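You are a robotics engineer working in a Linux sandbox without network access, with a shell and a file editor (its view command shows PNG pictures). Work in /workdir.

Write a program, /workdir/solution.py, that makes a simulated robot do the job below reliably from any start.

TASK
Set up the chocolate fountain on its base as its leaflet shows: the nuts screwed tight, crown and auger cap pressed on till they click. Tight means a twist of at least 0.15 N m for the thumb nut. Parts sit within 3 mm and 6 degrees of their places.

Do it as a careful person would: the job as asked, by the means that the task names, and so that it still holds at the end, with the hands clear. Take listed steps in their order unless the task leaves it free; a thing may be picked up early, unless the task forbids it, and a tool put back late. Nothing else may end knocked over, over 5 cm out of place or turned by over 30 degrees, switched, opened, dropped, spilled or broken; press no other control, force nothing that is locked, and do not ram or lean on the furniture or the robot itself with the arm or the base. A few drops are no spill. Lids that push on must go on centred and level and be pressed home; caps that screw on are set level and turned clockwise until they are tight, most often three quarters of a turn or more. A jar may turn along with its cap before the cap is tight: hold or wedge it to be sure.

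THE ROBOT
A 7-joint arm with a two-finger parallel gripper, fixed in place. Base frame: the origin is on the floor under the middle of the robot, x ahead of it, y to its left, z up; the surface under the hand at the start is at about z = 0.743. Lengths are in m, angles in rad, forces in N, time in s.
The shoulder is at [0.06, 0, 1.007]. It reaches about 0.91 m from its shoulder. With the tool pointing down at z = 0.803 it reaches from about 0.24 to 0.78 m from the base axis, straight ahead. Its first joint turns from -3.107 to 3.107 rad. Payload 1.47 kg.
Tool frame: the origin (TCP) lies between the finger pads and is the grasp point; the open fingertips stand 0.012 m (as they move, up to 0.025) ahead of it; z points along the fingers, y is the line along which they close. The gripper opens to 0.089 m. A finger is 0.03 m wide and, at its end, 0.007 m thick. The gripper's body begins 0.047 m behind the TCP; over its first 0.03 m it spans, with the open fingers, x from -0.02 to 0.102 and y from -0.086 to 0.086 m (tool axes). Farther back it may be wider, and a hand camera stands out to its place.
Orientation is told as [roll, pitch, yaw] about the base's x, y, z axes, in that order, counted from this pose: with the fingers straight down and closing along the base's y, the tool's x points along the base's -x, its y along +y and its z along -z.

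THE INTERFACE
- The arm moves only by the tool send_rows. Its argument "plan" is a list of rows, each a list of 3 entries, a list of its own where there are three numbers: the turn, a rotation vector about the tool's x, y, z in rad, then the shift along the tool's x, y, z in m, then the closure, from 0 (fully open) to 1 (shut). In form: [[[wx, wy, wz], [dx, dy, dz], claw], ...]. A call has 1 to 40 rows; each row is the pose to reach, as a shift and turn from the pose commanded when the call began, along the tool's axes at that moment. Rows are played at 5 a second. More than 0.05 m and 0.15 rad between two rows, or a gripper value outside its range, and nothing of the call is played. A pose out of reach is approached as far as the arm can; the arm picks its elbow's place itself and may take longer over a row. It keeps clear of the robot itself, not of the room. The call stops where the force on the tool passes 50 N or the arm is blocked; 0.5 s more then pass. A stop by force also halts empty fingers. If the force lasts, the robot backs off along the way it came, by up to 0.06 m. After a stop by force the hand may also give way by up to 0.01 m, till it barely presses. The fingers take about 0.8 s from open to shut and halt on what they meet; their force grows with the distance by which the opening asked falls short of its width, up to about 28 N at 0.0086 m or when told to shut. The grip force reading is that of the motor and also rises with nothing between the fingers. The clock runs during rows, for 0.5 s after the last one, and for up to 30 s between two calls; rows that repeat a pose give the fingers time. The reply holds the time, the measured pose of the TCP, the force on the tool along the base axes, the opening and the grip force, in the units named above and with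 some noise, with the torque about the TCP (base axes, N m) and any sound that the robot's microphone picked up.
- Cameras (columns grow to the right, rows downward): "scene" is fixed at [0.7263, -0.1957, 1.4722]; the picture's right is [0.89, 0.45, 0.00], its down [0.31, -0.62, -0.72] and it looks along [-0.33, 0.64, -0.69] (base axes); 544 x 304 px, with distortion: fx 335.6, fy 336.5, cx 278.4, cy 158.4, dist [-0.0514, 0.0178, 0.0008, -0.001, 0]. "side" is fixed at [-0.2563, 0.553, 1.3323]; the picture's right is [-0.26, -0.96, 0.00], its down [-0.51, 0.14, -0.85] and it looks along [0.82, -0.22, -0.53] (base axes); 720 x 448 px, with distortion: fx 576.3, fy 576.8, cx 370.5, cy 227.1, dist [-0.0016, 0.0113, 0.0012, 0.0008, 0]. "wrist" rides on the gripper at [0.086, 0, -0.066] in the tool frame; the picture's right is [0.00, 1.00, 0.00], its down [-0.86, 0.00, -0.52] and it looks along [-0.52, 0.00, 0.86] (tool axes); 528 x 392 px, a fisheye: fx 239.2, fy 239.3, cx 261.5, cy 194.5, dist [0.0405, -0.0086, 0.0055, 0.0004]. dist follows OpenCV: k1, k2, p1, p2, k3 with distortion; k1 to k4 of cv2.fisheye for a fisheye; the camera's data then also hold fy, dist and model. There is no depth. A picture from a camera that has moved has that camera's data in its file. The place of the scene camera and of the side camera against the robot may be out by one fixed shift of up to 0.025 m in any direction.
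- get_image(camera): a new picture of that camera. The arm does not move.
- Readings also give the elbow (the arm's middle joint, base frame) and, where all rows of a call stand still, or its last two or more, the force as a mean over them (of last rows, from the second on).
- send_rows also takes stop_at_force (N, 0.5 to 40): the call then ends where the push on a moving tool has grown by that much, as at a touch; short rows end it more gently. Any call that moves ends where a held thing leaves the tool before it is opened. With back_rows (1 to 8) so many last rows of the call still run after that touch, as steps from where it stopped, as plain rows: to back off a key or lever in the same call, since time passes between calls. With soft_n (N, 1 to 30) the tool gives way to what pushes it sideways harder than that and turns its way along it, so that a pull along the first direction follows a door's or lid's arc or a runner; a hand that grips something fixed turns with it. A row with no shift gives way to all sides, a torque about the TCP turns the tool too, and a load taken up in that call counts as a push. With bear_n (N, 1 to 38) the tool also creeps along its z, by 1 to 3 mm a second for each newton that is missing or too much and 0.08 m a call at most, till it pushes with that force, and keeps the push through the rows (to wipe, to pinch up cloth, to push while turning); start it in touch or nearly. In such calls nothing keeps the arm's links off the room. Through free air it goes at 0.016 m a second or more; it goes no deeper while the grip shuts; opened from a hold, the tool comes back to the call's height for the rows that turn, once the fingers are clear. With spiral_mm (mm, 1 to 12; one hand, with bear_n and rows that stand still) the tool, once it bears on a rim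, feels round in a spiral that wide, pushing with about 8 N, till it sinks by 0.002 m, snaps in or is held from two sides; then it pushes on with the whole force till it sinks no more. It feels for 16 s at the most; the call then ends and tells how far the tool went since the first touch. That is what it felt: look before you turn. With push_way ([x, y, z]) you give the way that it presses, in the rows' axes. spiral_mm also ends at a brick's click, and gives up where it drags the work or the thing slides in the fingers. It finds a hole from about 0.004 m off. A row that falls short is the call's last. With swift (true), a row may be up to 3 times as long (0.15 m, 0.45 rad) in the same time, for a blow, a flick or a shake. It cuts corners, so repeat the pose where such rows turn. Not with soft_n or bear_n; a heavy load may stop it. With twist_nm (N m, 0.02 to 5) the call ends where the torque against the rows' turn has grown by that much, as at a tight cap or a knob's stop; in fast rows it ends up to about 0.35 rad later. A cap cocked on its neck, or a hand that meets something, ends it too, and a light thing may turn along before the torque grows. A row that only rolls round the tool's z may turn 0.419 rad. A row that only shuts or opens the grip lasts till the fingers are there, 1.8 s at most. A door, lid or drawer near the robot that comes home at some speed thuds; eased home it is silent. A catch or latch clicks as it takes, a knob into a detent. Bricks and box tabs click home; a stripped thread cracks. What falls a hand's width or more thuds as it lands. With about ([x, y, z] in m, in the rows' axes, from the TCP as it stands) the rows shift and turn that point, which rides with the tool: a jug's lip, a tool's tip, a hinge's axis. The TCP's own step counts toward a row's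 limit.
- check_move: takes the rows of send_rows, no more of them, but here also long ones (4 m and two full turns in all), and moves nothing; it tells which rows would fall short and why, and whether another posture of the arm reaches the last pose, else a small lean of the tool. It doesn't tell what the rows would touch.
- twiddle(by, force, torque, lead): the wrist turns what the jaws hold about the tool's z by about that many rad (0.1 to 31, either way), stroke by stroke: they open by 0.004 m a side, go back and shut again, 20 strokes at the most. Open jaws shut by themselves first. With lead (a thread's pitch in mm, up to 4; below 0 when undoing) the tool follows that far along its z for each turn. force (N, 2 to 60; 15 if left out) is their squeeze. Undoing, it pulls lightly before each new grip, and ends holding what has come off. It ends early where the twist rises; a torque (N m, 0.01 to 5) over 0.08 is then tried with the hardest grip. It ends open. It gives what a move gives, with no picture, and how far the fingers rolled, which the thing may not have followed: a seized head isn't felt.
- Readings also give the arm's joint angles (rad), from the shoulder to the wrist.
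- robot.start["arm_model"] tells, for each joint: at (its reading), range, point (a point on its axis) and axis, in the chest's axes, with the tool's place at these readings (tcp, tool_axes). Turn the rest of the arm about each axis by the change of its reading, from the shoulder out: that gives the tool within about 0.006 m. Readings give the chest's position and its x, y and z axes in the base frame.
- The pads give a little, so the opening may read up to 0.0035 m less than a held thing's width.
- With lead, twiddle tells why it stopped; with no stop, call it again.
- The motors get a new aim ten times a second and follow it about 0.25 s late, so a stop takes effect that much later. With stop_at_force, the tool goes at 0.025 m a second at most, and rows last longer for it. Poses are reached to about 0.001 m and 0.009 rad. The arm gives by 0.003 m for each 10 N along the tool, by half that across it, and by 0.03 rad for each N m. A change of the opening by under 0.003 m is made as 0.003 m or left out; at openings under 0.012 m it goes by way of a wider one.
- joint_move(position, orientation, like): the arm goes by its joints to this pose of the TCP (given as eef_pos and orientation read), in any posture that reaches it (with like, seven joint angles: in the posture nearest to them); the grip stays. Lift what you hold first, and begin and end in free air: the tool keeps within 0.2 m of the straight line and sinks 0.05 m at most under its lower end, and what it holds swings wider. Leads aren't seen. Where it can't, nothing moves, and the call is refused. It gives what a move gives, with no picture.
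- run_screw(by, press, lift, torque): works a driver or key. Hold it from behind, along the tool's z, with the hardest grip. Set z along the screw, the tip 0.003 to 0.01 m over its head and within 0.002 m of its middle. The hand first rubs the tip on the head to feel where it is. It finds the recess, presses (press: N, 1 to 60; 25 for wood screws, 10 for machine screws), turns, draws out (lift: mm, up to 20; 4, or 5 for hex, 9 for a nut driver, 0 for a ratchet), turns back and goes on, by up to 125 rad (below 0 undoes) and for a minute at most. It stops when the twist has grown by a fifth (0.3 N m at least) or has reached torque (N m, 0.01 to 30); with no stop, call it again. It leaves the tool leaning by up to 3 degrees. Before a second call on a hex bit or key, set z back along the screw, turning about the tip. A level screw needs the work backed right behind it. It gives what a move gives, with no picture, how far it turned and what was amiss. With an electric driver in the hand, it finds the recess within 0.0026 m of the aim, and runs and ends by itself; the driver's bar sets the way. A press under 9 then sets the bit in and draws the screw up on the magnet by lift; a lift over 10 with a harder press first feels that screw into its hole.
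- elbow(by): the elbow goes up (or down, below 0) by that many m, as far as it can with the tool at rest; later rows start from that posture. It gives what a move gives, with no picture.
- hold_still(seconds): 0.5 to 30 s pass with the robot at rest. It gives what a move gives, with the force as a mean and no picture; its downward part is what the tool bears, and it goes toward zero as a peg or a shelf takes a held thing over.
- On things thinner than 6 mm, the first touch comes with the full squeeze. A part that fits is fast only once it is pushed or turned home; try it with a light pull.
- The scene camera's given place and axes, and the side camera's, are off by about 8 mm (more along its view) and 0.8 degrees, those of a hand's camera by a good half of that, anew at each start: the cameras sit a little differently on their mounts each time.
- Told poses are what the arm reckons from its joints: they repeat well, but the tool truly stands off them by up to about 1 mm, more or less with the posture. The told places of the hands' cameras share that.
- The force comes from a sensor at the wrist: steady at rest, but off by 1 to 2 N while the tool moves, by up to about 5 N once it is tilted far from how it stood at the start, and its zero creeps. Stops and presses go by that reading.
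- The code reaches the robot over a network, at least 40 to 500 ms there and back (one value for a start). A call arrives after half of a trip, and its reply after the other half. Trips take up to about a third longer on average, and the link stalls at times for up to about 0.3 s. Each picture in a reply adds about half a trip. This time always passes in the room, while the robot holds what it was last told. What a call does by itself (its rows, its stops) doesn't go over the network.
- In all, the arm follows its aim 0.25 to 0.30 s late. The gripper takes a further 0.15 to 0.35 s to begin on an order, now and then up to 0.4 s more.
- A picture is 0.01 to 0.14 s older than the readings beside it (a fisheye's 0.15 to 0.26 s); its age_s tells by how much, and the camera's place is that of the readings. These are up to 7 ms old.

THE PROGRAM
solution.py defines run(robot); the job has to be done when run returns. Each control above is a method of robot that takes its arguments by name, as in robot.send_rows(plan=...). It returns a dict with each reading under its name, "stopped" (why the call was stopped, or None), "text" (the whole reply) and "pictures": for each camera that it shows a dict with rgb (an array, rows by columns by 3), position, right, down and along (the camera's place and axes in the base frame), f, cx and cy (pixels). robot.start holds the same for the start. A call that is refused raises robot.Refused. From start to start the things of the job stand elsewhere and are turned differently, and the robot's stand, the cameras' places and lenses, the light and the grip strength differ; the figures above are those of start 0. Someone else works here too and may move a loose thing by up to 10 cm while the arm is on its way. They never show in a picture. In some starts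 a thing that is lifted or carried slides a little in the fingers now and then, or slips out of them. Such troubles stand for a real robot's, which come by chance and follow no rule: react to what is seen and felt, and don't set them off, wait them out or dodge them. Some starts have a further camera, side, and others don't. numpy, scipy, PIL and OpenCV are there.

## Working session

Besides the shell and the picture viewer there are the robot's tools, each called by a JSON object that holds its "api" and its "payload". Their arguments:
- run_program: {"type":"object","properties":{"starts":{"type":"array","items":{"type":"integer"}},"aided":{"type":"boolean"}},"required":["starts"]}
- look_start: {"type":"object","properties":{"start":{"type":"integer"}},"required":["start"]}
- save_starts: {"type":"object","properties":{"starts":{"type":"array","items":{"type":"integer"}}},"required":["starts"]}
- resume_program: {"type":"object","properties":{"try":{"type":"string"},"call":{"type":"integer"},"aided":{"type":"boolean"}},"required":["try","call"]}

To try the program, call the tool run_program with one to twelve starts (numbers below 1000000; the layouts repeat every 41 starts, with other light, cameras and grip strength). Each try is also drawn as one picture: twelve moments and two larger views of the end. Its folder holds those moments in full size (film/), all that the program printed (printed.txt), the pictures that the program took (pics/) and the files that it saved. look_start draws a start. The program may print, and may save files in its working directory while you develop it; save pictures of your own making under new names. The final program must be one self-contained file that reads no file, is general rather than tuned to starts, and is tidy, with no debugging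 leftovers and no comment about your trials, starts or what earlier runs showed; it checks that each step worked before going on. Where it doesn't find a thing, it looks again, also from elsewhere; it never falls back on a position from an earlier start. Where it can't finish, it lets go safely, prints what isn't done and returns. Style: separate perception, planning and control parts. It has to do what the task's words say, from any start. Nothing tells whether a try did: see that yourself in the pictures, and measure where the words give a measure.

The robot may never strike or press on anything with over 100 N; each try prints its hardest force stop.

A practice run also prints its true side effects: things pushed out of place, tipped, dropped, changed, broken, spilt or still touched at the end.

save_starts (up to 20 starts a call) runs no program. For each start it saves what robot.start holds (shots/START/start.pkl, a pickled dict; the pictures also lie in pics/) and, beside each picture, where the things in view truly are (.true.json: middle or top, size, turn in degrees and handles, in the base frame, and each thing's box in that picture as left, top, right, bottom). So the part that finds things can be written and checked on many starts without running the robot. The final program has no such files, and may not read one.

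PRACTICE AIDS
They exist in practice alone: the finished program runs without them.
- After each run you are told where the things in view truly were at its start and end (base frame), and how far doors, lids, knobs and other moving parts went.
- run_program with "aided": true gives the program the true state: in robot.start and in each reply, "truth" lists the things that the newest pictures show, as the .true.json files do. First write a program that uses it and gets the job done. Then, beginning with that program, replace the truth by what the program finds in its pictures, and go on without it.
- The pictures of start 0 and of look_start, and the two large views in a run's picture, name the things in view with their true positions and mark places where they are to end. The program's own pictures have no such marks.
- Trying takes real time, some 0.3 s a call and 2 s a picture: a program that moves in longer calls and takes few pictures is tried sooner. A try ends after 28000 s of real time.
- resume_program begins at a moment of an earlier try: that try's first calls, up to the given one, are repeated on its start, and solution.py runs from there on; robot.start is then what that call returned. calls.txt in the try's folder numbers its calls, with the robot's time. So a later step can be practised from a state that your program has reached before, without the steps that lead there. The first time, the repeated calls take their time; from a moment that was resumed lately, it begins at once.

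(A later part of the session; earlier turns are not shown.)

View /workdir/tmp/a.png

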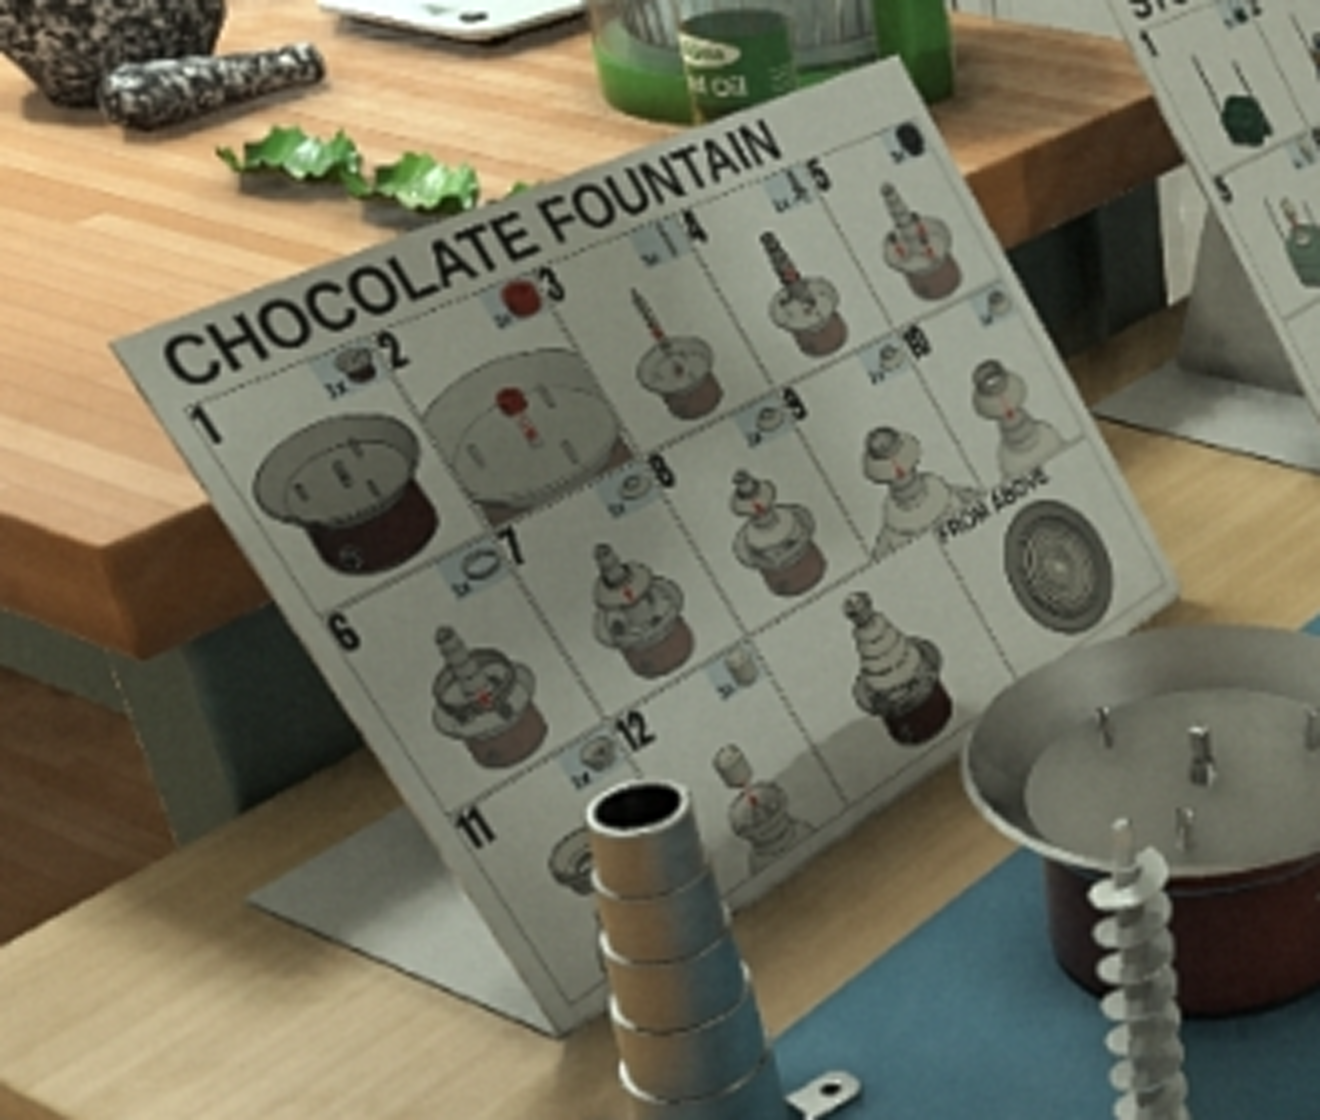

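View /workdir/tmp/b.png

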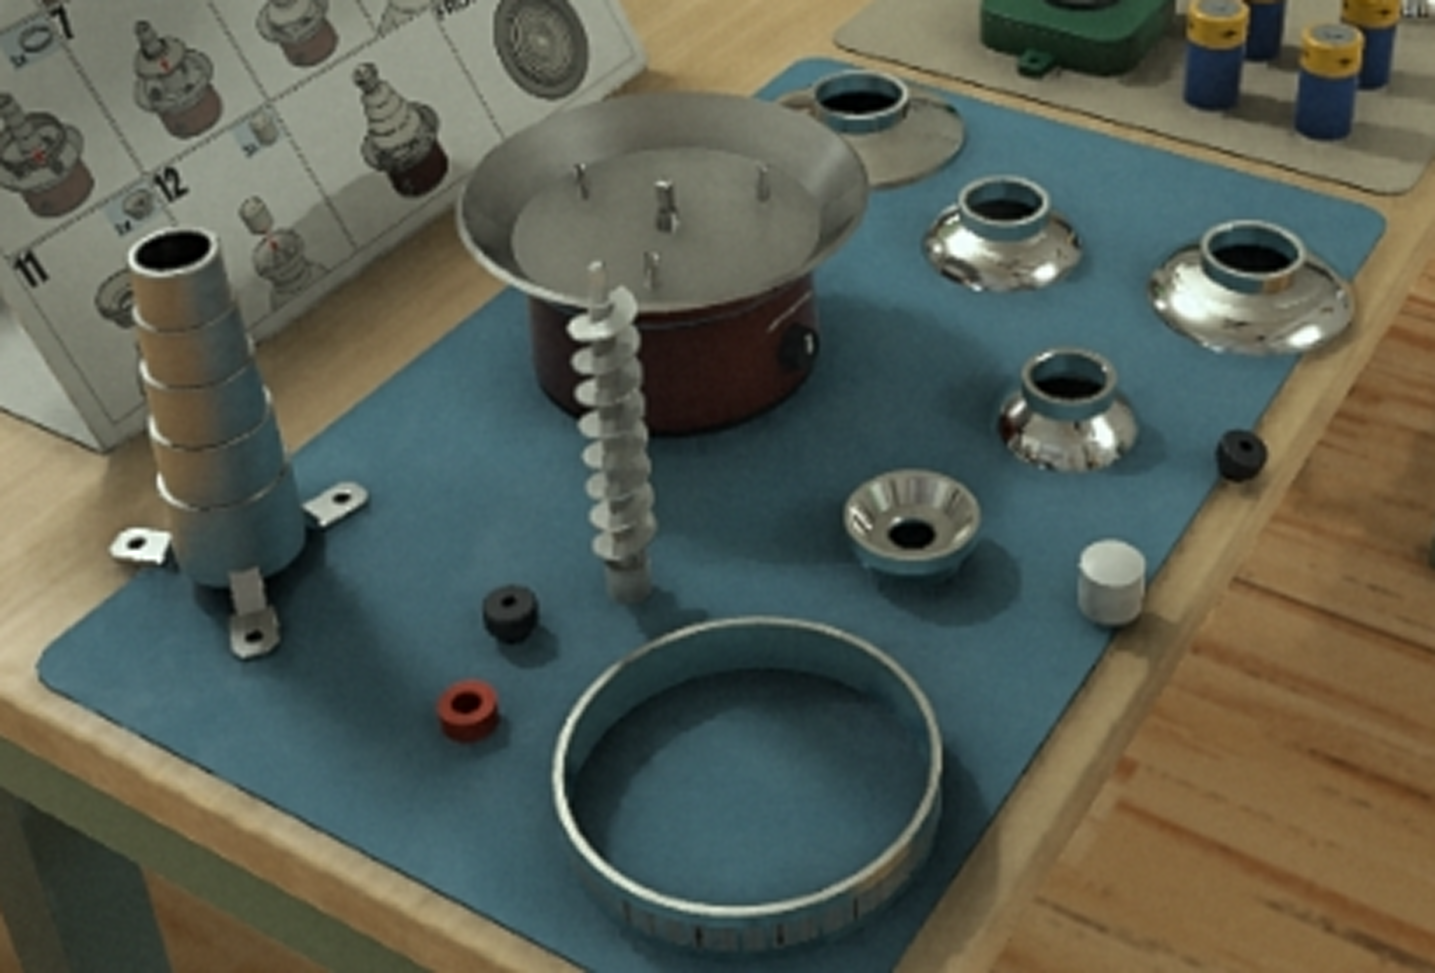

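```bash
cd /workdir; python3 - <<'E'
import cv2, numpy as np, pickle
for c in ['wrist','scene','side']:
    ims=[]
    for s in range(1,13):
        im=cv2.imread(f'shots/{s}/pics/000_{c}.png'); im=cv2.resize(im,(528,int(528*im.shape[0]/im.shape[1]))) if c!='wrist' else im
        im=cv2.resize(im,(528,392 if c=='wrist' else 310))
        cv2.putText(im,str(s),(5,20),0,0.7,(0,255,255),2); ims.append(im)
    cv2.imwrite(f'tmp/m_{c}.png',np.vstack([np.hstack(ims[i:i+3]) for i in range(0,12,3)]))
for s in range(30):
    d=pickle.load(open(f'shots/{s}/start.pkl','rb'))
    print(s,d['eef_pos'],d['orientation'],d['chest position'],d['joint angles'],[(c,p['rgb'].shape[:2],p['f']) for c,p in d['pictures'].items()])
E
```

```text
0 [0.4496, 0.2732, 1.0703] [-0.002, 0.0, 0.0] [-0.0, 0.0, 1.007] [0.6, -0.01, 0.012, 1.756, 0.0, 1.396, -2.529] [('scene', (304, 544), 335.6), ('wrist', (392, 528), 239.2), ('side', (448, 720), 576.3)]
1 [0.1735, 0.3796, 1.0289] [0.0, 0.0, 0.0] [0.0, -0.0, 1.0068] [1.295, -0.278, -0.012, 2.15, -0.003, 1.271, -1.857] [('scene', (304, 544), 375.5), ('wrist', (392, 528), 239.2), ('side', (448, 720), 484.3)]
2 [0.2192, 0.4606, 1.0668] [0.003, -0.002, 0.007] [0.0001, -0.0001, 1.0071] [1.21, 0.024, 0.031, 1.726, -0.002, 1.388, -1.909] [('scene', (304, 544), 314.7), ('wrist', (392, 528), 239.2), ('side', (448, 720), 613.4)]
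3 [0.4134, -0.3384, 1.0454] [-0.001, 0.0, 0.002] [0.0, 0.0001, 1.0069] [-0.709, 0.031, -0.056, 1.778, 0.0, 1.33, 2.375] [('scene', (304, 544), 364.5), ('wrist', (392, 528), 239.2), ('side', (448, 720), 594.2)]
4 [0.3989, -0.2343, 1.0398] [0.0, 0.0, 0.0] [-0.0, -0.0001, 1.0068] [-0.702, -0.227, 0.087, 2.07, 0.019, 1.299, 2.519] [('scene', (304, 544), 392.1), ('wrist', (392, 528), 239.2), ('side', (448, 720), 541.4)]
5 [0.3442, 0.2016, 1.1137] [0.0, 0.002, -0.001] [0.0001, -0.0001, 1.0069] [0.927, -0.438, -0.232, 2.03, -0.098, 1.541, -2.421] [('scene', (304, 544), 400.6), ('wrist', (392, 528), 239.2), ('side', (448, 720), 446.9)]
6 [0.4301, 0.252, 1.0345] [0.0, 0.0, 0.0] [0.0001, -0.0, 1.007] [0.593, -0.105, 0.005, 1.963, 0.0, 1.285, -2.543] [('scene', (304, 544), 400.6), ('wrist', (392, 528), 239.2), ('side', (448, 720), 494.3)]
7 [0.3753, 0.1103, 1.1165] [-0.002, 0.0, 0.003] [0.0001, -0.0, 1.0072] [1.194, -0.606, -0.581, 2.044, -0.318, 1.621, -2.461] [('scene', (304, 544), 322.0), ('wrist', (392, 528), 239.2), ('side', (448, 720), 613.4)]
8 [0.3779, -0.2674, 1.1209] [0.0, -0.002, 0.0] [-0.0001, -0.0001, 1.0072] [-0.627, -0.199, -0.065, 1.81, -0.01, 1.527, 2.452] [('scene', (304, 544), 364.4), ('wrist', (392, 528), 239.2), ('side', (448, 720), 548.2)]
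9 [0.3763, -0.2119, 1.0927] [0.0, 0.0, 0.0] [0.0001, 0.0001, 1.007] [-0.674, -0.328, 0.068, 2.012, 0.023, 1.457, 2.531] [('scene', (304, 544), 361.3), ('wrist', (392, 528), 239.2), ('side', (448, 720), 504.0)]
10 [0.4289, 0.3192, 1.0475] [0.0, 0.0, 0.002] [0.0, 0.0001, 1.007] [0.681, 0.028, 0.035, 1.777, 0.0, 1.337, -2.429] [('scene', (304, 544), 358.8), ('wrist', (392, 528), 239.2), ('side', (448, 720), 613.4)]
11 [0.4219, 0.3277, 1.0672] [0.0, 0.0, 0.0] [0.0001, 0.0001, 1.0069] [0.703, 0.03, 0.033, 1.719, -0.002, 1.393, -2.405] [('scene', (304, 544), 324.7), ('wrist', (392, 528), 239.2), ('side', (448, 720), 613.4)]
12 [0.4249, 0.0227, 1.084] [0.0, 0.0, 0.0] [0.0, -0.0001, 1.007] [1.384, -0.773, -0.878, 2.04, -0.569, 1.646, -2.515] [('scene', (304, 544), 373.5), ('wrist', (392, 528), 239.2), ('side', (448, 720), 613.4)]
13 [0.1631, 0.3214, 1.0762] [0.0, 0.0, 0.0] [-0.0001, 0.0001, 1.007] [1.19, -0.48, 0.054, 2.182, 0.024, 1.438, -1.908] [('scene', (304, 544), 400.6), ('wrist', (392, 528), 239.2), ('side', (448, 720), 534.1)]
14 [0.2536, 0.3864, 1.1129] [0.0, 0.0, 0.0] [0.0, 0.0001, 1.007] [1.1, -0.145, 0.007, 1.78, 0.0, 1.508, -2.035] [('scene', (304, 544), 367.2), ('wrist', (392, 528), 239.2), ('side', (448, 720), 574.0)]
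15 [0.4021, 0.2294, 1.0744] [0.002, -0.002, 0.002] [-0.0, -0.0002, 1.0068] [0.855, -0.236, -0.23, 1.972, -0.054, 1.396, -2.505] [('scene', (304, 544), 369.9), ('wrist', (392, 528), 239.2), ('side', (448, 720), 503.2)]
16 [0.3878, 0.252, 1.0818] [-0.002, 0.003, 0.0] [-0.0001, 0.0002, 1.0071] [0.717, -0.218, -0.054, 1.941, -0.012, 1.421, -2.477] [('scene', (304, 544), 400.6), ('wrist', (392, 528), 239.2), ('side', (448, 720), 576.0)]
17 [0.163, 0.352, 1.059] [0.0, 0.0, 0.0] [0.0001, -0.0002, 1.0071] [1.246, -0.382, 0.033, 2.154, 0.014, 1.37, -1.868] [('scene', (304, 544), 390.2), ('wrist', (392, 528), 239.2), ('side', (448, 720), 487.2)]
18 [0.2612, 0.3273, 1.0443] [0.0, 0.0, 0.0] [-0.0, -0.0, 1.0069] [1.021, -0.321, -0.002, 2.145, 0.0, 1.318, -2.124] [('scene', (304, 544), 400.6), ('wrist', (392, 528), 239.2), ('side', (448, 720), 613.4)]
19 [0.4375, -0.3064, 1.0347] [0.0, -0.001, 0.0] [0.0003, 0.0002, 1.0069] [-0.628, 0.023, -0.052, 1.82, 0.002, 1.299, 2.459] [('scene', (304, 544), 343.4), ('wrist', (392, 528), 239.2), ('side', (448, 720), 545.4)]
20 [0.455, 0.085, 1.0277] [0.0, 0.0, -0.004] [0.0001, -0.0, 1.007] [0.949, -0.323, -0.644, 2.124, -0.201, 1.285, -2.752] [('scene', (304, 544), 400.6), ('wrist', (392, 528), 239.2), ('side', (448, 720), 613.4)]
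21 [0.411, -0.1715, 1.0344] [0.0, 0.0, 0.002] [0.0, -0.0001, 1.0069] [-0.66, -0.304, 0.178, 2.152, 0.056, 1.29, 2.637] [('scene', (304, 544), 386.2), ('wrist', (392, 528), 239.2), ('side', (448, 720), 613.4)]
22 [0.4519, 0.0985, 1.0485] [0.0, 0.0, 0.0] [0.0, 0.0001, 1.007] [0.965, -0.321, -0.618, 2.068, -0.188, 1.342, -2.726] [('scene', (304, 544), 339.1), ('wrist', (392, 528), 239.2), ('side', (448, 720), 613.4)]
23 [0.3486, 0.3196, 1.115] [0.0, 0.0, -0.002] [0.0001, 0.0, 1.007] [0.805, -0.15, 0.03, 1.78, 0.003, 1.511, -2.309] [('scene', (304, 544), 400.6), ('wrist', (392, 528), 239.2), ('side', (448, 720), 529.1)]
24 [0.4064, 0.3218, 1.0731] [0.0, 0.0, 0.0] [0.0, 0.0001, 1.0071] [0.742, -0.023, 0.007, 1.761, 0.0, 1.401, -2.393] [('scene', (304, 544), 400.6), ('wrist', (392, 528), 239.2), ('side', (448, 720), 613.4)]
25 [0.3889, 0.0451, 1.0981] [0.0, 0.0, -0.002] [-0.0001, 0.0001, 1.007] [1.34, -0.81, -0.749, 2.087, -0.52, 1.691, -2.438] [('scene', (304, 544), 387.3), ('wrist', (392, 528), 239.2), ('side', (448, 720), 481.6)]
26 [0.3517, 0.1984, 1.1153] [0.0, 0.0, 0.0] [0.0001, 0.0003, 1.0072] [0.984, -0.431, -0.291, 2.012, -0.12, 1.545, -2.419] [('scene', (304, 544), 400.6), ('wrist', (392, 528), 239.2), ('side', (448, 720), 613.4)]
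27 [0.2675, 0.3906, 1.0392] [0.0, 0.0, -0.004] [-0.0002, 0.0001, 1.0068] [1.056, -0.126, 0.024, 1.97, 0.003, 1.295, -2.059] [('scene', (304, 544), 377.4), ('wrist', (392, 528), 239.2), ('side', (448, 720), 599.3)]
28 [0.3836, -0.2585, 1.1051] [0.0, 0.0, 0.0] [-0.0, -0.0, 1.0068] [-0.632, -0.209, -0.037, 1.868, -0.009, 1.484, 2.475] [('scene', (304, 544), 397.6), ('wrist', (392, 528), 239.2), ('side', (448, 720), 600.4)]
29 [0.4198, 0.0099, 1.1211] [-0.001, 0.0, 0.0] [-0.0001, -0.0002, 1.0069] [-1.7, -1.091, 0.829, 1.888, 0.806, 2.007, 2.327] [('scene', (304, 544), 329.7), ('wrist', (392, 528), 239.2), ('side', (448, 720), 544.7)]
```

View /workdir/tmp/m_wrist.png

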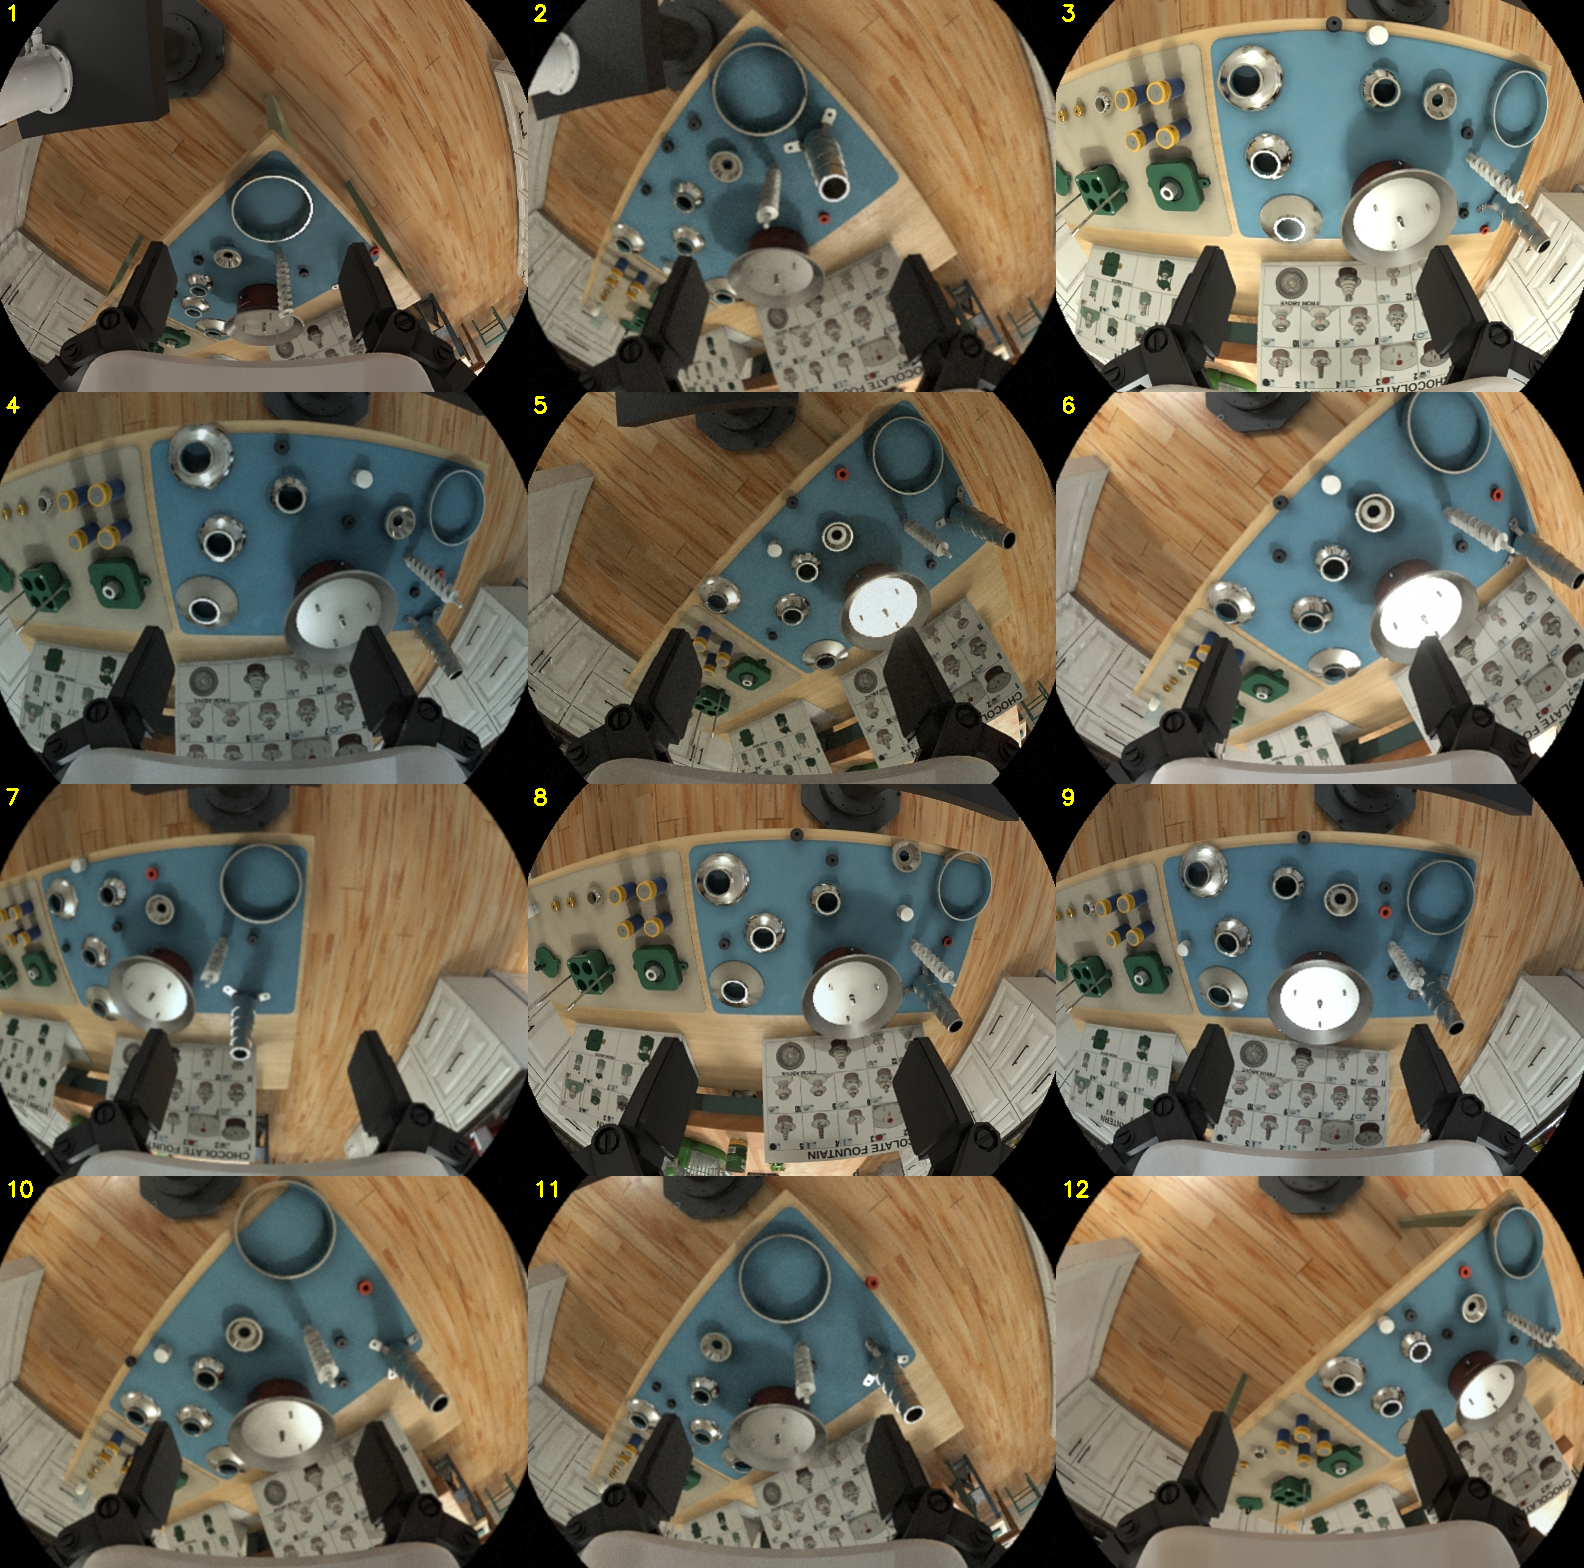

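View /workdir/tmp/m_scene.png

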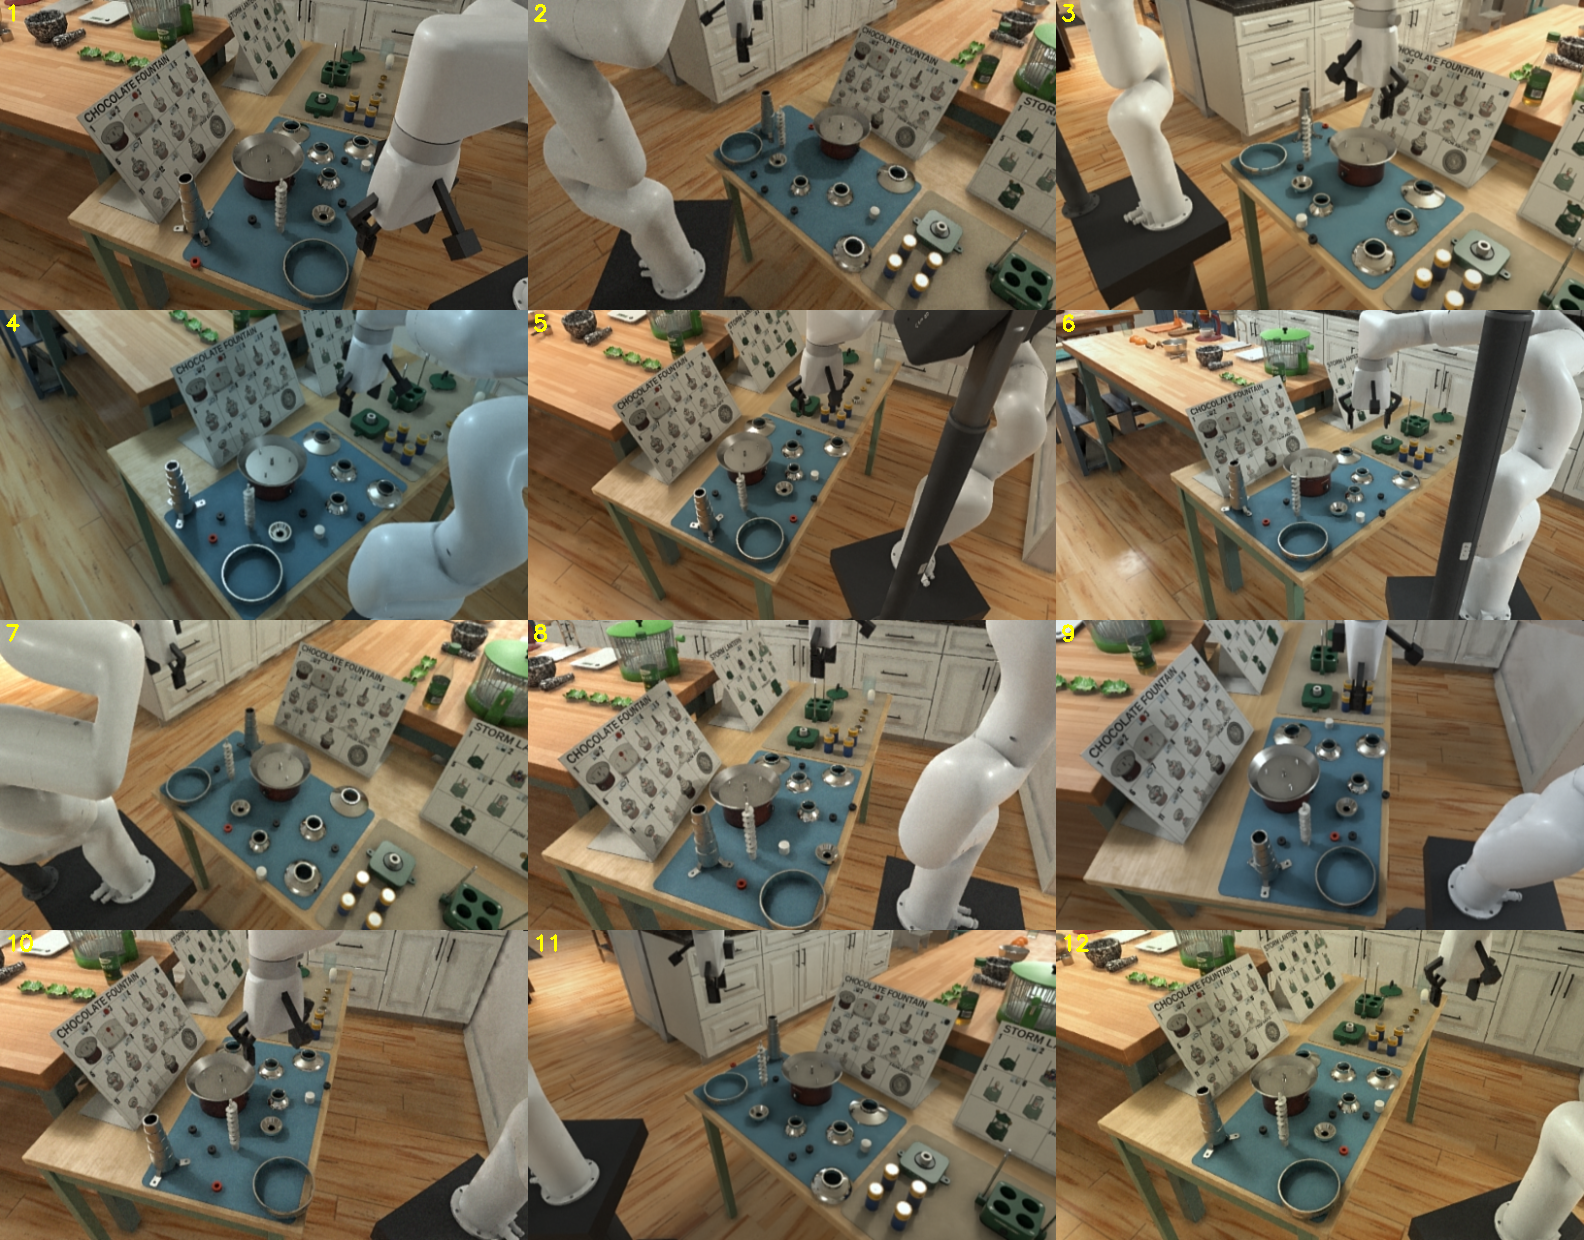

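```bash
cd /workdir; mkdir -p dev; cat > dev/base0.py <<'E'
import numpy as np, cv2, pickle, time
from scipy.spatial.transform import Rotation as Rot
R0=np.diag([-1.,1,-1])
def rz(a): return Rot.from_rotvec([0,0,a]).as_matrix()
def tool(yaw,lean=0.):
    return rz(yaw)@R0@Rot.from_rotvec([0,lean,0]).as_matrix()
class Arm:
    def __init__(s,robot):
        s.r=robot; s.take(robot.start); s.claw=0.; s.log=[]; s.truth={}
    def take(s,rep):
        s.rep=rep; s.p=np.array(rep['eef_pos']); s.R=Rot.from_euler('xyz',rep['orientation']).as_matrix()@R0
        return rep
    def rows(s,p,R,claw=None,step=0.04,turn=0.12,hold=0):
        claw=s.claw if claw is None else claw
        d=s.R.T@(np.array(p)-s.p); w=Rot.from_matrix(s.R.T@R).as_rotvec()
        n=int(max(1,np.ceil(np.linalg.norm(d)/step),np.ceil(np.linalg.norm(w)/turn)))
        rows=[[list(w*k/n),list(d*k/n),claw] for k in range(1,n+1)]
        return rows+[rows[-1]]*hold
    def move(s,p,R=None,claw=None,step=0.04,turn=0.12,hold=0,**kw):
        R=s.R if R is None else R
        rows=s.rows(p,R,claw,step,turn,hold)
        if claw is not None: s.claw=claw
        t=time.time()
        rep=s.take(s.r.send_rows(plan=rows[:40],**kw))
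        print('move',np.round(p,4),'->',rep['eef_pos'],rep['orientation'],rep['stopped'],'F',rep['wrist_force'],'T',rep['torque'],'w',rep['gripper_width'],rep['grip_force'],'j',rep['joint angles'],list(rep.get('pictures',{})),'%.1f'%(time.time()-t),'t',rep['time_s'])
        return rep
    def snap(s,tag,cam='wrist'):
        rep=s.r.get_image(camera=cam)
        s.log.append((tag,rep,s.p.copy(),s.R.copy()))
        cv2.imwrite(f'x_{len(s.log):03d}_{tag}.png',rep['pictures'][cam]['rgb'][...,::-1])
        return rep
    def dump(s):
        pickle.dump(s.log,open('log.pkl','wb'))
E
cat dev/base0.py > solution.py; cat >> solution.py <<'E'
def run(robot):
    a=Arm(robot)
    print([m for m in dir(robot) if not m.startswith('_')])
    T={t['name']:t for t in robot.start['truth']}
    print(robot.start['truth'])
    b=np.array(T['fountain base']['centre'])
    rep=a.move([b[0],b[1],1.05],tool(-0.5))
    print(rep['text']); print(rep.keys())
    rep=a.snap('base'); print(rep['text']); print(rep.keys())
    a.move([b[0],b[1],0.95],tool(-0.5)); a.snap('base')
    a.move([b[0],b[1],0.88],tool(-0.5)); a.snap('base')
    a.move([b[0],b[1],0.88],tool(-1.5)); a.snap('base')
    a.move([b[0],b[1],0.88],tool(-2.5)); a.snap('base'); a.snap('side','side')
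    a.move([b[0],b[1],0.88],tool(-3.5)); a.snap('base')
    a.move([b[0],b[1],0.88],tool(-1.5)); 
    a.move([b[0],b[1],1.05],tool(-0.5)); 
    n=np.array([np.cos(np.pi/4),np.sin(np.pi/4)]); u=np.array([-n[1],n[0]])
    for du,dn,z in [(0.1,0.10,1.0),(0,0.10,1.0),(-0.1,0.10,1.0),(-0.1,0.07,0.92),(0.,0.07,0.92),(0.1,0.07,0.92)]:
        q=b[:2]+du*u+dn*n
        a.move([q[0],q[1],z],tool(0.35,-0.3)); a.snap('leaf')
    a.move([b[0],b[1],1.05],tool(-0.5)); 
    a.dump()
E
```

```text
(no output)
```

{"api": "look_start", "payload": {"start": 4}}

```text
time_s: 0.0
eef_pos: [0.3989, -0.2343, 1.0398]
orientation: [0.0, 0.0, 0.0]
wrist_force: [0.0, 0.0, 0.0]
torque: [0.0, 0.0, 0.0]
gripper_width: 0.0888
grip_force: 0.0
joint angles: [-0.702, -0.227, 0.087, 2.07, 0.019, 1.299, 2.519]
elbow: [0.0511, 0.0129, 1.304]
chest position: [-0.0, -0.0001, 1.0068]
chest axes: [[1.0, 0.0, 0.0], [0.0, 1.0, 0.0], [0.0, 0.0, 1.0]]
pictures: runs/003_start4/pics/000_scene.png, runs/003_start4/pics/000_wrist.png, runs/003_start4/pics/000_side.png
```

{"api": "run_program", "payload": {"starts": [0], "aided": true}}

```text
start 0: the program ran to its end; ended at 41 s after 28 calls; force stops 0; side effects: none; picture: runs/004_start0/film.png
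truly, at the start (base frame, m): fountain base middle [0.536, 0.45, 0.791], turned -47.0 degrees; shaft seal middle [0.325, 0.567, 0.748], turned 16.0 degrees; fountain auger middle [0.38, 0.497, 0.824], turned -45.0 degrees; fountain tower middle [0.427, 0.649, 0.822], turned 94.0 degrees; crumb screen middle [0.258, 0.471, 0.755], turned -44.0 degrees; largest tier middle [0.712, 0.314, 0.756], turned -47.0 degrees; large tier middle [0.508, 0.165, 0.756], turned -120.0 degrees; small tier middle [0.584, 0.27, 0.756], turned -42.0 degrees; smallest tier middle [0.435, 0.287, 0.756], turned -23.0 degrees; thumb nut middle [0.369, 0.546, 0.751], turned 115.0 degrees; thumb nut middle [0.644, 0.378, 0.751], turned 31.0 degrees; thumb nut middle [0.383, 0.225, 0.75], turned 119.0 degrees; fountain crown middle [0.369, 0.379, 0.754], turned 96.0 degrees; auger cap middle [0.316, 0.31, 0.757], turned -53.0 degrees; lantern cell middle [0.649, 0.058, 0.774], turned -45.0 degrees; lantern cell middle [0.697, 0.106, 0.774], turned -45.0 degrees
truly, at the end (base frame, m): fountain base middle [0.536, 0.45, 0.791], turned -47.0 degrees; shaft seal middle [0.325, 0.567, 0.748], turned 16.0 degrees; fountain auger middle [0.38, 0.497, 0.824], turned -45.0 degrees; fountain tower middle [0.427, 0.649, 0.822], turned 94.0 degrees; crumb screen middle [0.258, 0.471, 0.755], turned -44.0 degrees; largest tier middle [0.712, 0.314, 0.756], turned -47.0 degrees; large tier middle [0.508, 0.165, 0.756], turned -120.0 degrees; small tier middle [0.584, 0.27, 0.756], turned -42.0 degrees; smallest tier middle [0.435, 0.287, 0.756], turned -23.0 degrees; thumb nut middle [0.369, 0.546, 0.751], turned 115.0 degrees; thumb nut middle [0.644, 0.378, 0.751], turned 31.0 degrees; thumb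 nut middle [0.383, 0.225, 0.75], turned 119.0 degrees; fountain crown middle [0.369, 0.379, 0.754], turned 96.0 degrees; auger cap middle [0.316, 0.31, 0.757], turned -53.0 degrees; chocolate fountain leaflet middle [0.748, 0.631, 0.873], turned -45.0 degrees
 w 0.0888 0.1 j [0.742, 0.731, 0.021, 1.246, -0.009, 1.168, -1.88] [] 1.9 t 7.2
move [0.536 0.45  0.88 ] -> [0.5361, 0.4498, 0.8803] [0.002, 0.0, -1.499] None F [-0.3, -0.3, -0.3] T [0.04, -0.05, 0.0] w 0.0888 0.1 j [0.846, 0.728, -0.136, 1.253, 0.098, 1.164, -0.935] [] 2.5 t 10.4
move [0.536 0.45  0.88 ] -> [0.5359, 0.4502, 0.8796] [0.002, 0.0, -2.5] None F [0.2, 0.0, -0.1] T [0.01, 0.02, 0.0] w 0.0888 0.1 j [0.974, 0.754, -0.333, 1.246, 0.241, 1.182, -0.007] [] 2.5 t 13.6
move [0.536 0.45  0.88 ] -> [0.5361, 0.4503, 0.88] [0.002, 0.002, 2.781] None F [0.2, -0.1, -0.1] T [0.02, 0.02, 0.0] w 0.0888 0.0 j [1.066, 0.782, -0.482, 1.237, 0.356, 1.204, 0.939] [] 2.5 t 17.2
move [0.536 0.45  0.88 ] -> [0.536, 0.4497, 0.8799] [0.001, 0.002, -1.5] None F [0.1, -0.1, 0.4] T [0.0, 0.01, 0.0] w 0.0888 0.1 j [0.855, 0.728, -0.148, 1.257, 0.108, 1.162, -0.942] [] 4.0 t 22.0
move [0.536 0.45  1.05 ] -> [0.537, 0.4501, 1.0502] [-0.002, -0.002, -0.499] None F [0.2, 0.0, -0.2] T [0.0, 0.03, -0.01] w 0.0888 0.0 j [0.747, 0.895, 0.035, 0.464, -0.03, 1.784, -1.878] [] 2.8 t 24.9
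move [0.536  0.5914 1.    ] -> [0.5347, 0.4931, 1.0346] [0.031, -0.093, -0.234] None F [0.4, 0.6, -0.1] T [-0.09, 0.04, 0.0] w 0.0888 0.0 j [0.826, 1.012, 0.026, 0.319, -0.089, 1.737, -2.091] [] 1.5 t 26.4
move [0.6067 0.5207 1.    ] -> [0.6057, 0.52, 0.999] [0.0, -0.3, 0.347] None F [0.1, 0.0, 0.2] T [0.0, 0.01, 0.01] w 0.0888 0.1 j [0.812, 1.03, -0.04, 0.471, -0.096, 1.37, -2.686] [] 2.3 t 29.1
move [0.6774 0.45   1.    ] -> [0.6373, 0.4881, 0.9986] [-0.002, -0.3, 0.352] None F [0.0, 0.2, -0.2] T [-0.04, -0.01, -0.01] w 0.0888 0.1 j [0.742, 1.077, -0.028, 0.386, -0.089, 1.401, -2.758] [] 1.9 t 31.6
move [0.6562 0.4288 0.92  ] -> [0.6553, 0.4292, 0.9201] [0.005, -0.297, 0.349] None F [-0.2, -0.2, -0.2] T [0.03, -0.04, 0.01] w 0.0888 0.1 j [0.723, 0.78, -0.126, 1.141, 0.01, 0.935, -2.852] [] 1.8 t 33.9
move [0.5855 0.4995 0.92  ] -> [0.5857, 0.4991, 0.9197] [-0.004, -0.3, 0.352] None F [-0.3, -0.2, 0.2] T [0.02, -0.05, 0.0] w 0.0888 0.1 j [0.873, 0.752, -0.124, 1.189, -0.054, 0.935, -2.674] [] 1.5 t 35.8
move [0.5148 0.5702 0.92  ] -> [0.5147, 0.5705, 0.92] [0.005, -0.3, 0.349] None F [0.1, 0.0, 0.0] T [0.0, 0.0, 0.01] w 0.0888 0.1 j [1.007, 0.792, -0.11, 1.114, -0.099, 0.988, -2.508] [] 1.6 t 38.0
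move [0.536 0.45  1.05 ] -> [0.5359, 0.4502, 1.0503] [-0.002, -0.002, -0.503] None F [-0.1, -0.3, -0.3] T [0.04, -0.01, 0.0] w 0.0888 0.0 j [0.803, 0.881, -0.159, 0.494, 0.122, 1.773, -1.913] [] 2.6 t 41.2
```

```bash
cd /workdir; ls runs/004_start0 runs/004_start0/*/; head -c 7000 runs/004_start0/printed.txt | cut -c1-1200; cat runs/004_start0/calls.txt | head
```

```text
runs/004_start0:
calls.txt
film
film.png
log.pkl
pics
printed.txt
solution.py
x_001_base.png
x_002_base.png
x_003_base.png
x_004_base.png
x_005_base.png
x_006_side.png
x_007_base.png
x_008_leaf.png
x_009_leaf.png
x_010_leaf.png
x_011_leaf.png
x_012_leaf.png
x_013_leaf.png

runs/004_start0/film/:
00_0s.png
01_7s.png
02_7s.png
03_14s.png
04_22s.png
05_22s.png
06_29s.png
07_29s.png
08_34s.png
09_41s.png
10_41s.png
11_41s.png

runs/004_start0/pics/:
000_scene.json
000_scene.png
000_side.json
000_side.png
000_wrist.json
000_wrist.png
002_wrist.json
002_wrist.png
004_wrist.json
004_wrist.png
007_wrist.json
007_wrist.png
009_wrist.json
009_wrist.png
012_wrist.json
012_wrist.png
013_side.json
013_side.png
015_wrist.json
015_wrist.png
020_wrist.json
020_wrist.png
023_wrist.json
023_wrist.png
025_wrist.json
025_wrist.png
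027_wrist.json
027_wrist.png
030_wrist.json
030_wrist.png
032_wrist.json
032_wrist.png
['Refused', 'start']
[{'name': 'fountain base', 'centre': [0.536, 0.45, 0.791], 'size': [0.188, 0.188, 0.097], 'yaw': -47.0, 'tilt': 0, 'foot_top_z': [0.743, 0.84]}, {'name': 'shaft seal', 'centre': [0.325, 0.567, 0.748], 'size': [0.022, 0.022, 0.01], 'yaw': 16.0, 'tilt': 0, 'foot_top_z': [0.743, 0.753]}, {'name': 'fountain auger', 'centre': [0.38, 0.497, 0.824], 'size': [0.026, 0.026, 0.162], 'yaw': -45.0, 'tilt': 0, 'foot_top_z': [0.743, 0.905]}, {'name': 'fountain tower', 'centre': [0.427, 0.649, 0.822], 'size': [0.107, 0.094, 0.158], 'yaw': 94.0, 'tilt': 0, 'foot_top_z': [0.743, 0.901]}, {'name': 'crumb screen', 'centre': [0.258, 0.471, 0.755], 'size': [0.139, 0.139, 0.024], 'yaw': -44.0, 'tilt': 0, 'foot_top_z': [0.743, 0.767]}, {'name': 'largest tier', 'centre': [0.712, 0.314, 0.756], 'size': [0.122, 0.122, 0.027], 'yaw': -47.0, 'tilt': 0, 'foot_top_z': [0.743, 0.77]}, {'name': 'large tier', 'centre': [0.508, 0.165, 0.756], 'size': [0.104, 0.104, 0.027], 'yaw': -120.0, 'tilt': 0, 'foot_top_z': [0.743, 0.77]}, {'name': 'small tier', 'centre': [0.584, 0.27, 0.756], 'size': [0.086, 0.086, 0.027], 'yaw': -42.0, 'tilt': 0, 'foot_top_z': [0.743, 0.77]}, {'name': 'smallest tier', 'centre': [0.435, 0.287
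move [0.536 0.45  1.05 ] -> [0.536, 0.4498, 1.0511] [-0.003, -0.002, -0.501] None F [-0.2, 0.0, 0.0] T [0.0, -0.04, 0.0] w 0.0888 0.0 j [0.747, 0.89, 0.038, 0.468, -0.033, 1.784, -1.876] [] 2.3 t 2.6
time_s: 2.6
eef_pos: [0.536, 0.4498, 1.0511]
orientation: [-0.003, -0.002, -0.501]
wrist_force: [-0.2, 0.0, 0.0]
torque: [0.0, -0.04, 0.0]
gripper_width: 0.0888
grip_force: 0.0
joint angles: [0.747, 0.89, 0.038, 0.468, -0.033, 1.784, -1.876]
elbow: [0.2498, 0.179, 1.1501]
joints allow a turn about the tool's z of: [5.061, -1.222]
chest position: [-0.0, 0.0, 1.007]
chest axes: [[1.0, 0.0, 0.0], [0.0, 1.0, 0.0], [0.0, 0.0, 1.0]]
dict_keys(['stopped', 'text', 'time_s', 'eef_pos', 'orientation', 'wrist_force', 'torque', 'gripper_width', 'grip_force', 'joint angles', 'elbow', "joints allow a turn about the tool's z of", 'chest position', 'chest axes', 'truth', 'pictures'])
taken
dict_keys(['stopped', 'text', 'taken', 'truth', 'pictures'])
move [0.536 0.45  0.95 ] -> [0.5356, 0.4506, 0.949] [0.004, 0.001, -0.501] None F [-0.2, 0.0, -0.2] T [-0.01, -0.03, -0.01] w 0.0888 0.0 j [0.723, 0.691, 0.058, 1.112, -0.035, 1.335, -1.866] [] 1.6 t 4.7
move [0.536 0.45  0.88 ] -> [0.5362, 0.4503, 0.8795] [0.0, 0.005, -0.501] None F [0.1, 0.0, 0.0] T [0.0, 0.01, 0.0] w 0.0888 0.1 j [0.742, 0.731, 0.021, 1.246, -0.009, 1.168, -1.88] [] 1.9 t 7.2
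move [0.536 0.45  0.88 ] -> [0.5361, 0.4498, 0.8803] [0.002, 0.0, -1.499] None F [-0.3, -0.3, -0.3] T [0.04, -0.05, 0.0] w 0.0888 0.1 j [0.846, 0.728, -0.136, 1.253, 0.098, 1.164, -0.935] [] 2.5 t 10.4
move [0.536 0.45  0.88 ] -> [0.5359, 0.4502, 0.8796] [0.002, 0.0, -2.5] None F [0.2, 0.0, -0.1] T [0.01, 0.02, 0.0] w 0.0888 0.1 j [0.974, 0.754, -0.333, 1.246, 0.241, 1.182, -0.007] [] 2.5 t 13.6
move [0.536 0.45  0.88 ] -> [0.5361, 0.4503, 0.88] [0.002, 0.002, 2.781] None F [0.2, -0.1, -0.1] T [0.02, 0.02, 0.0] w 0.0888 0.0 j [1.066, 0.782, -0.482, 1.237, 0.356, 1.204, 0.939] [] 2.5 t 17.2
move [0.536 0.45  0.88 ] -> [0.536, 0.4497, 0.8799] [0.001, 0.002, -1.5] None F [0.1, -0.1, 0.4] T [0.0, 0.01, 0.0] w 0.0888 0.1 j [0.855, 0.728, -0.148, 1.257, 0.108, 1.162, -0.942] [] 4.0 t 22.0
move [0.536 0.45  1.05 ] -> [0.537, 0.4501, 1.0502] [-0.002, -0.002, -0.499] None F [0.2, 0.0, -0.2] T [0.0, 0.03, -0.01] w 0.0888 0.0 j [0.747, 0.895, 0.035, 0.464, -0.03, 1.784, -1.878] [] 2.8 t 24.9
move [0.536  0.5914 1.    ] -> [0.5347, 0.4931, 1.0346] [0.031, -0.093, -0.234] None F [0.4, 0.6, -0.1] T [-0.09, 0.04, 0.0] w 0.0888 0.0 j [0.826, 1.012, 0.026, 0.319, -0.089, 1.737, -2.091] [] 1.5 t 26.4
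move [0.6067 0.5207 1.    ] -> [0.6057, 0.52, 0.999] [0.0, -0.3, 0.347] None F [0.1, 0.0, 0.2] T [0.0, 0.01, 0.01] w 0.0888 0.1 j [0.812, 1.03, -0.04, 0.471, -0.096, 1.37, -2.686] [] 2.3 t 29.1
move [0.6774 0.45   1.    ] -> [0.6373, 0.4881, 0.9986] [-0.002, -0.3, 0.352] None F [0.0, 0.2, -0.2] T [-0.04, -0.01, -0.01] w 0.0888 0.1 j [0.742, 1.077, -0.028, 0.386, -0.089, 1.401, -2.758] [] 1.9 t 31.6
move [0.6562 0.4288 0.92  ] -> [0.6553, 0.4292, 0.9201] [0.005, -0.297, 0.349] None F [-0.2, -0.2, -0.2] T [0.03, -0.04, 0.01] w 0.0888 0.1 j [0.723, 0.78, -0.126, 1.141, 0.01, 0.935, -2.852] [] 1.8 t 33.9
move [0.5855 0.4995 0.92  ] -> [0.5857, 0.4991, 0.9197] [-0.004, -0.3, 0.352] None F [-0.3, -0.2, 0.2] T [0.02, -0.05, 0.0] w 0.0888 0.1 j [0.873, 0.752, -0.124, 1.189, -0.054, 0.935, -2.674] [] 1.5 t 35.8
move [0.5148 0.5702 0.92  ] -> [0.5147, 0.5705, 0.92] [0.005, -0.3, 0.349] None F [0.1, 0.0, 0.0] T [0.0, 0.0, 0.01] w 0.0888 0.1 j [1.007, 0.792, -0.11, 1.114, -0.099, 0.988, -2.508] [] 1.6 t 38.0
move [0.536 0.45  1.05 ] -> [0.5359, 0.4502, 1.0503] [-0.002, -0.002, -0.503] None F [-0.1, -0.3, -0.3] T [0.04, -0.01, 0.0] w 0.0888 0.0 j [0.803, 0.881, -0.159, 0.494, 0.122, 1.773, -1.913] [] 2.6 t 41.2
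1 2.6 s send_rows
2 2.9 s get_image
3 4.7 s send_rows
4 5.0 s get_image
5 7.2 s send_rows
6 7.5 s get_image
7 10.4 s send_rows
8 10.7 s get_image
9 13.6 s send_rows
10 13.9 s get_image
```

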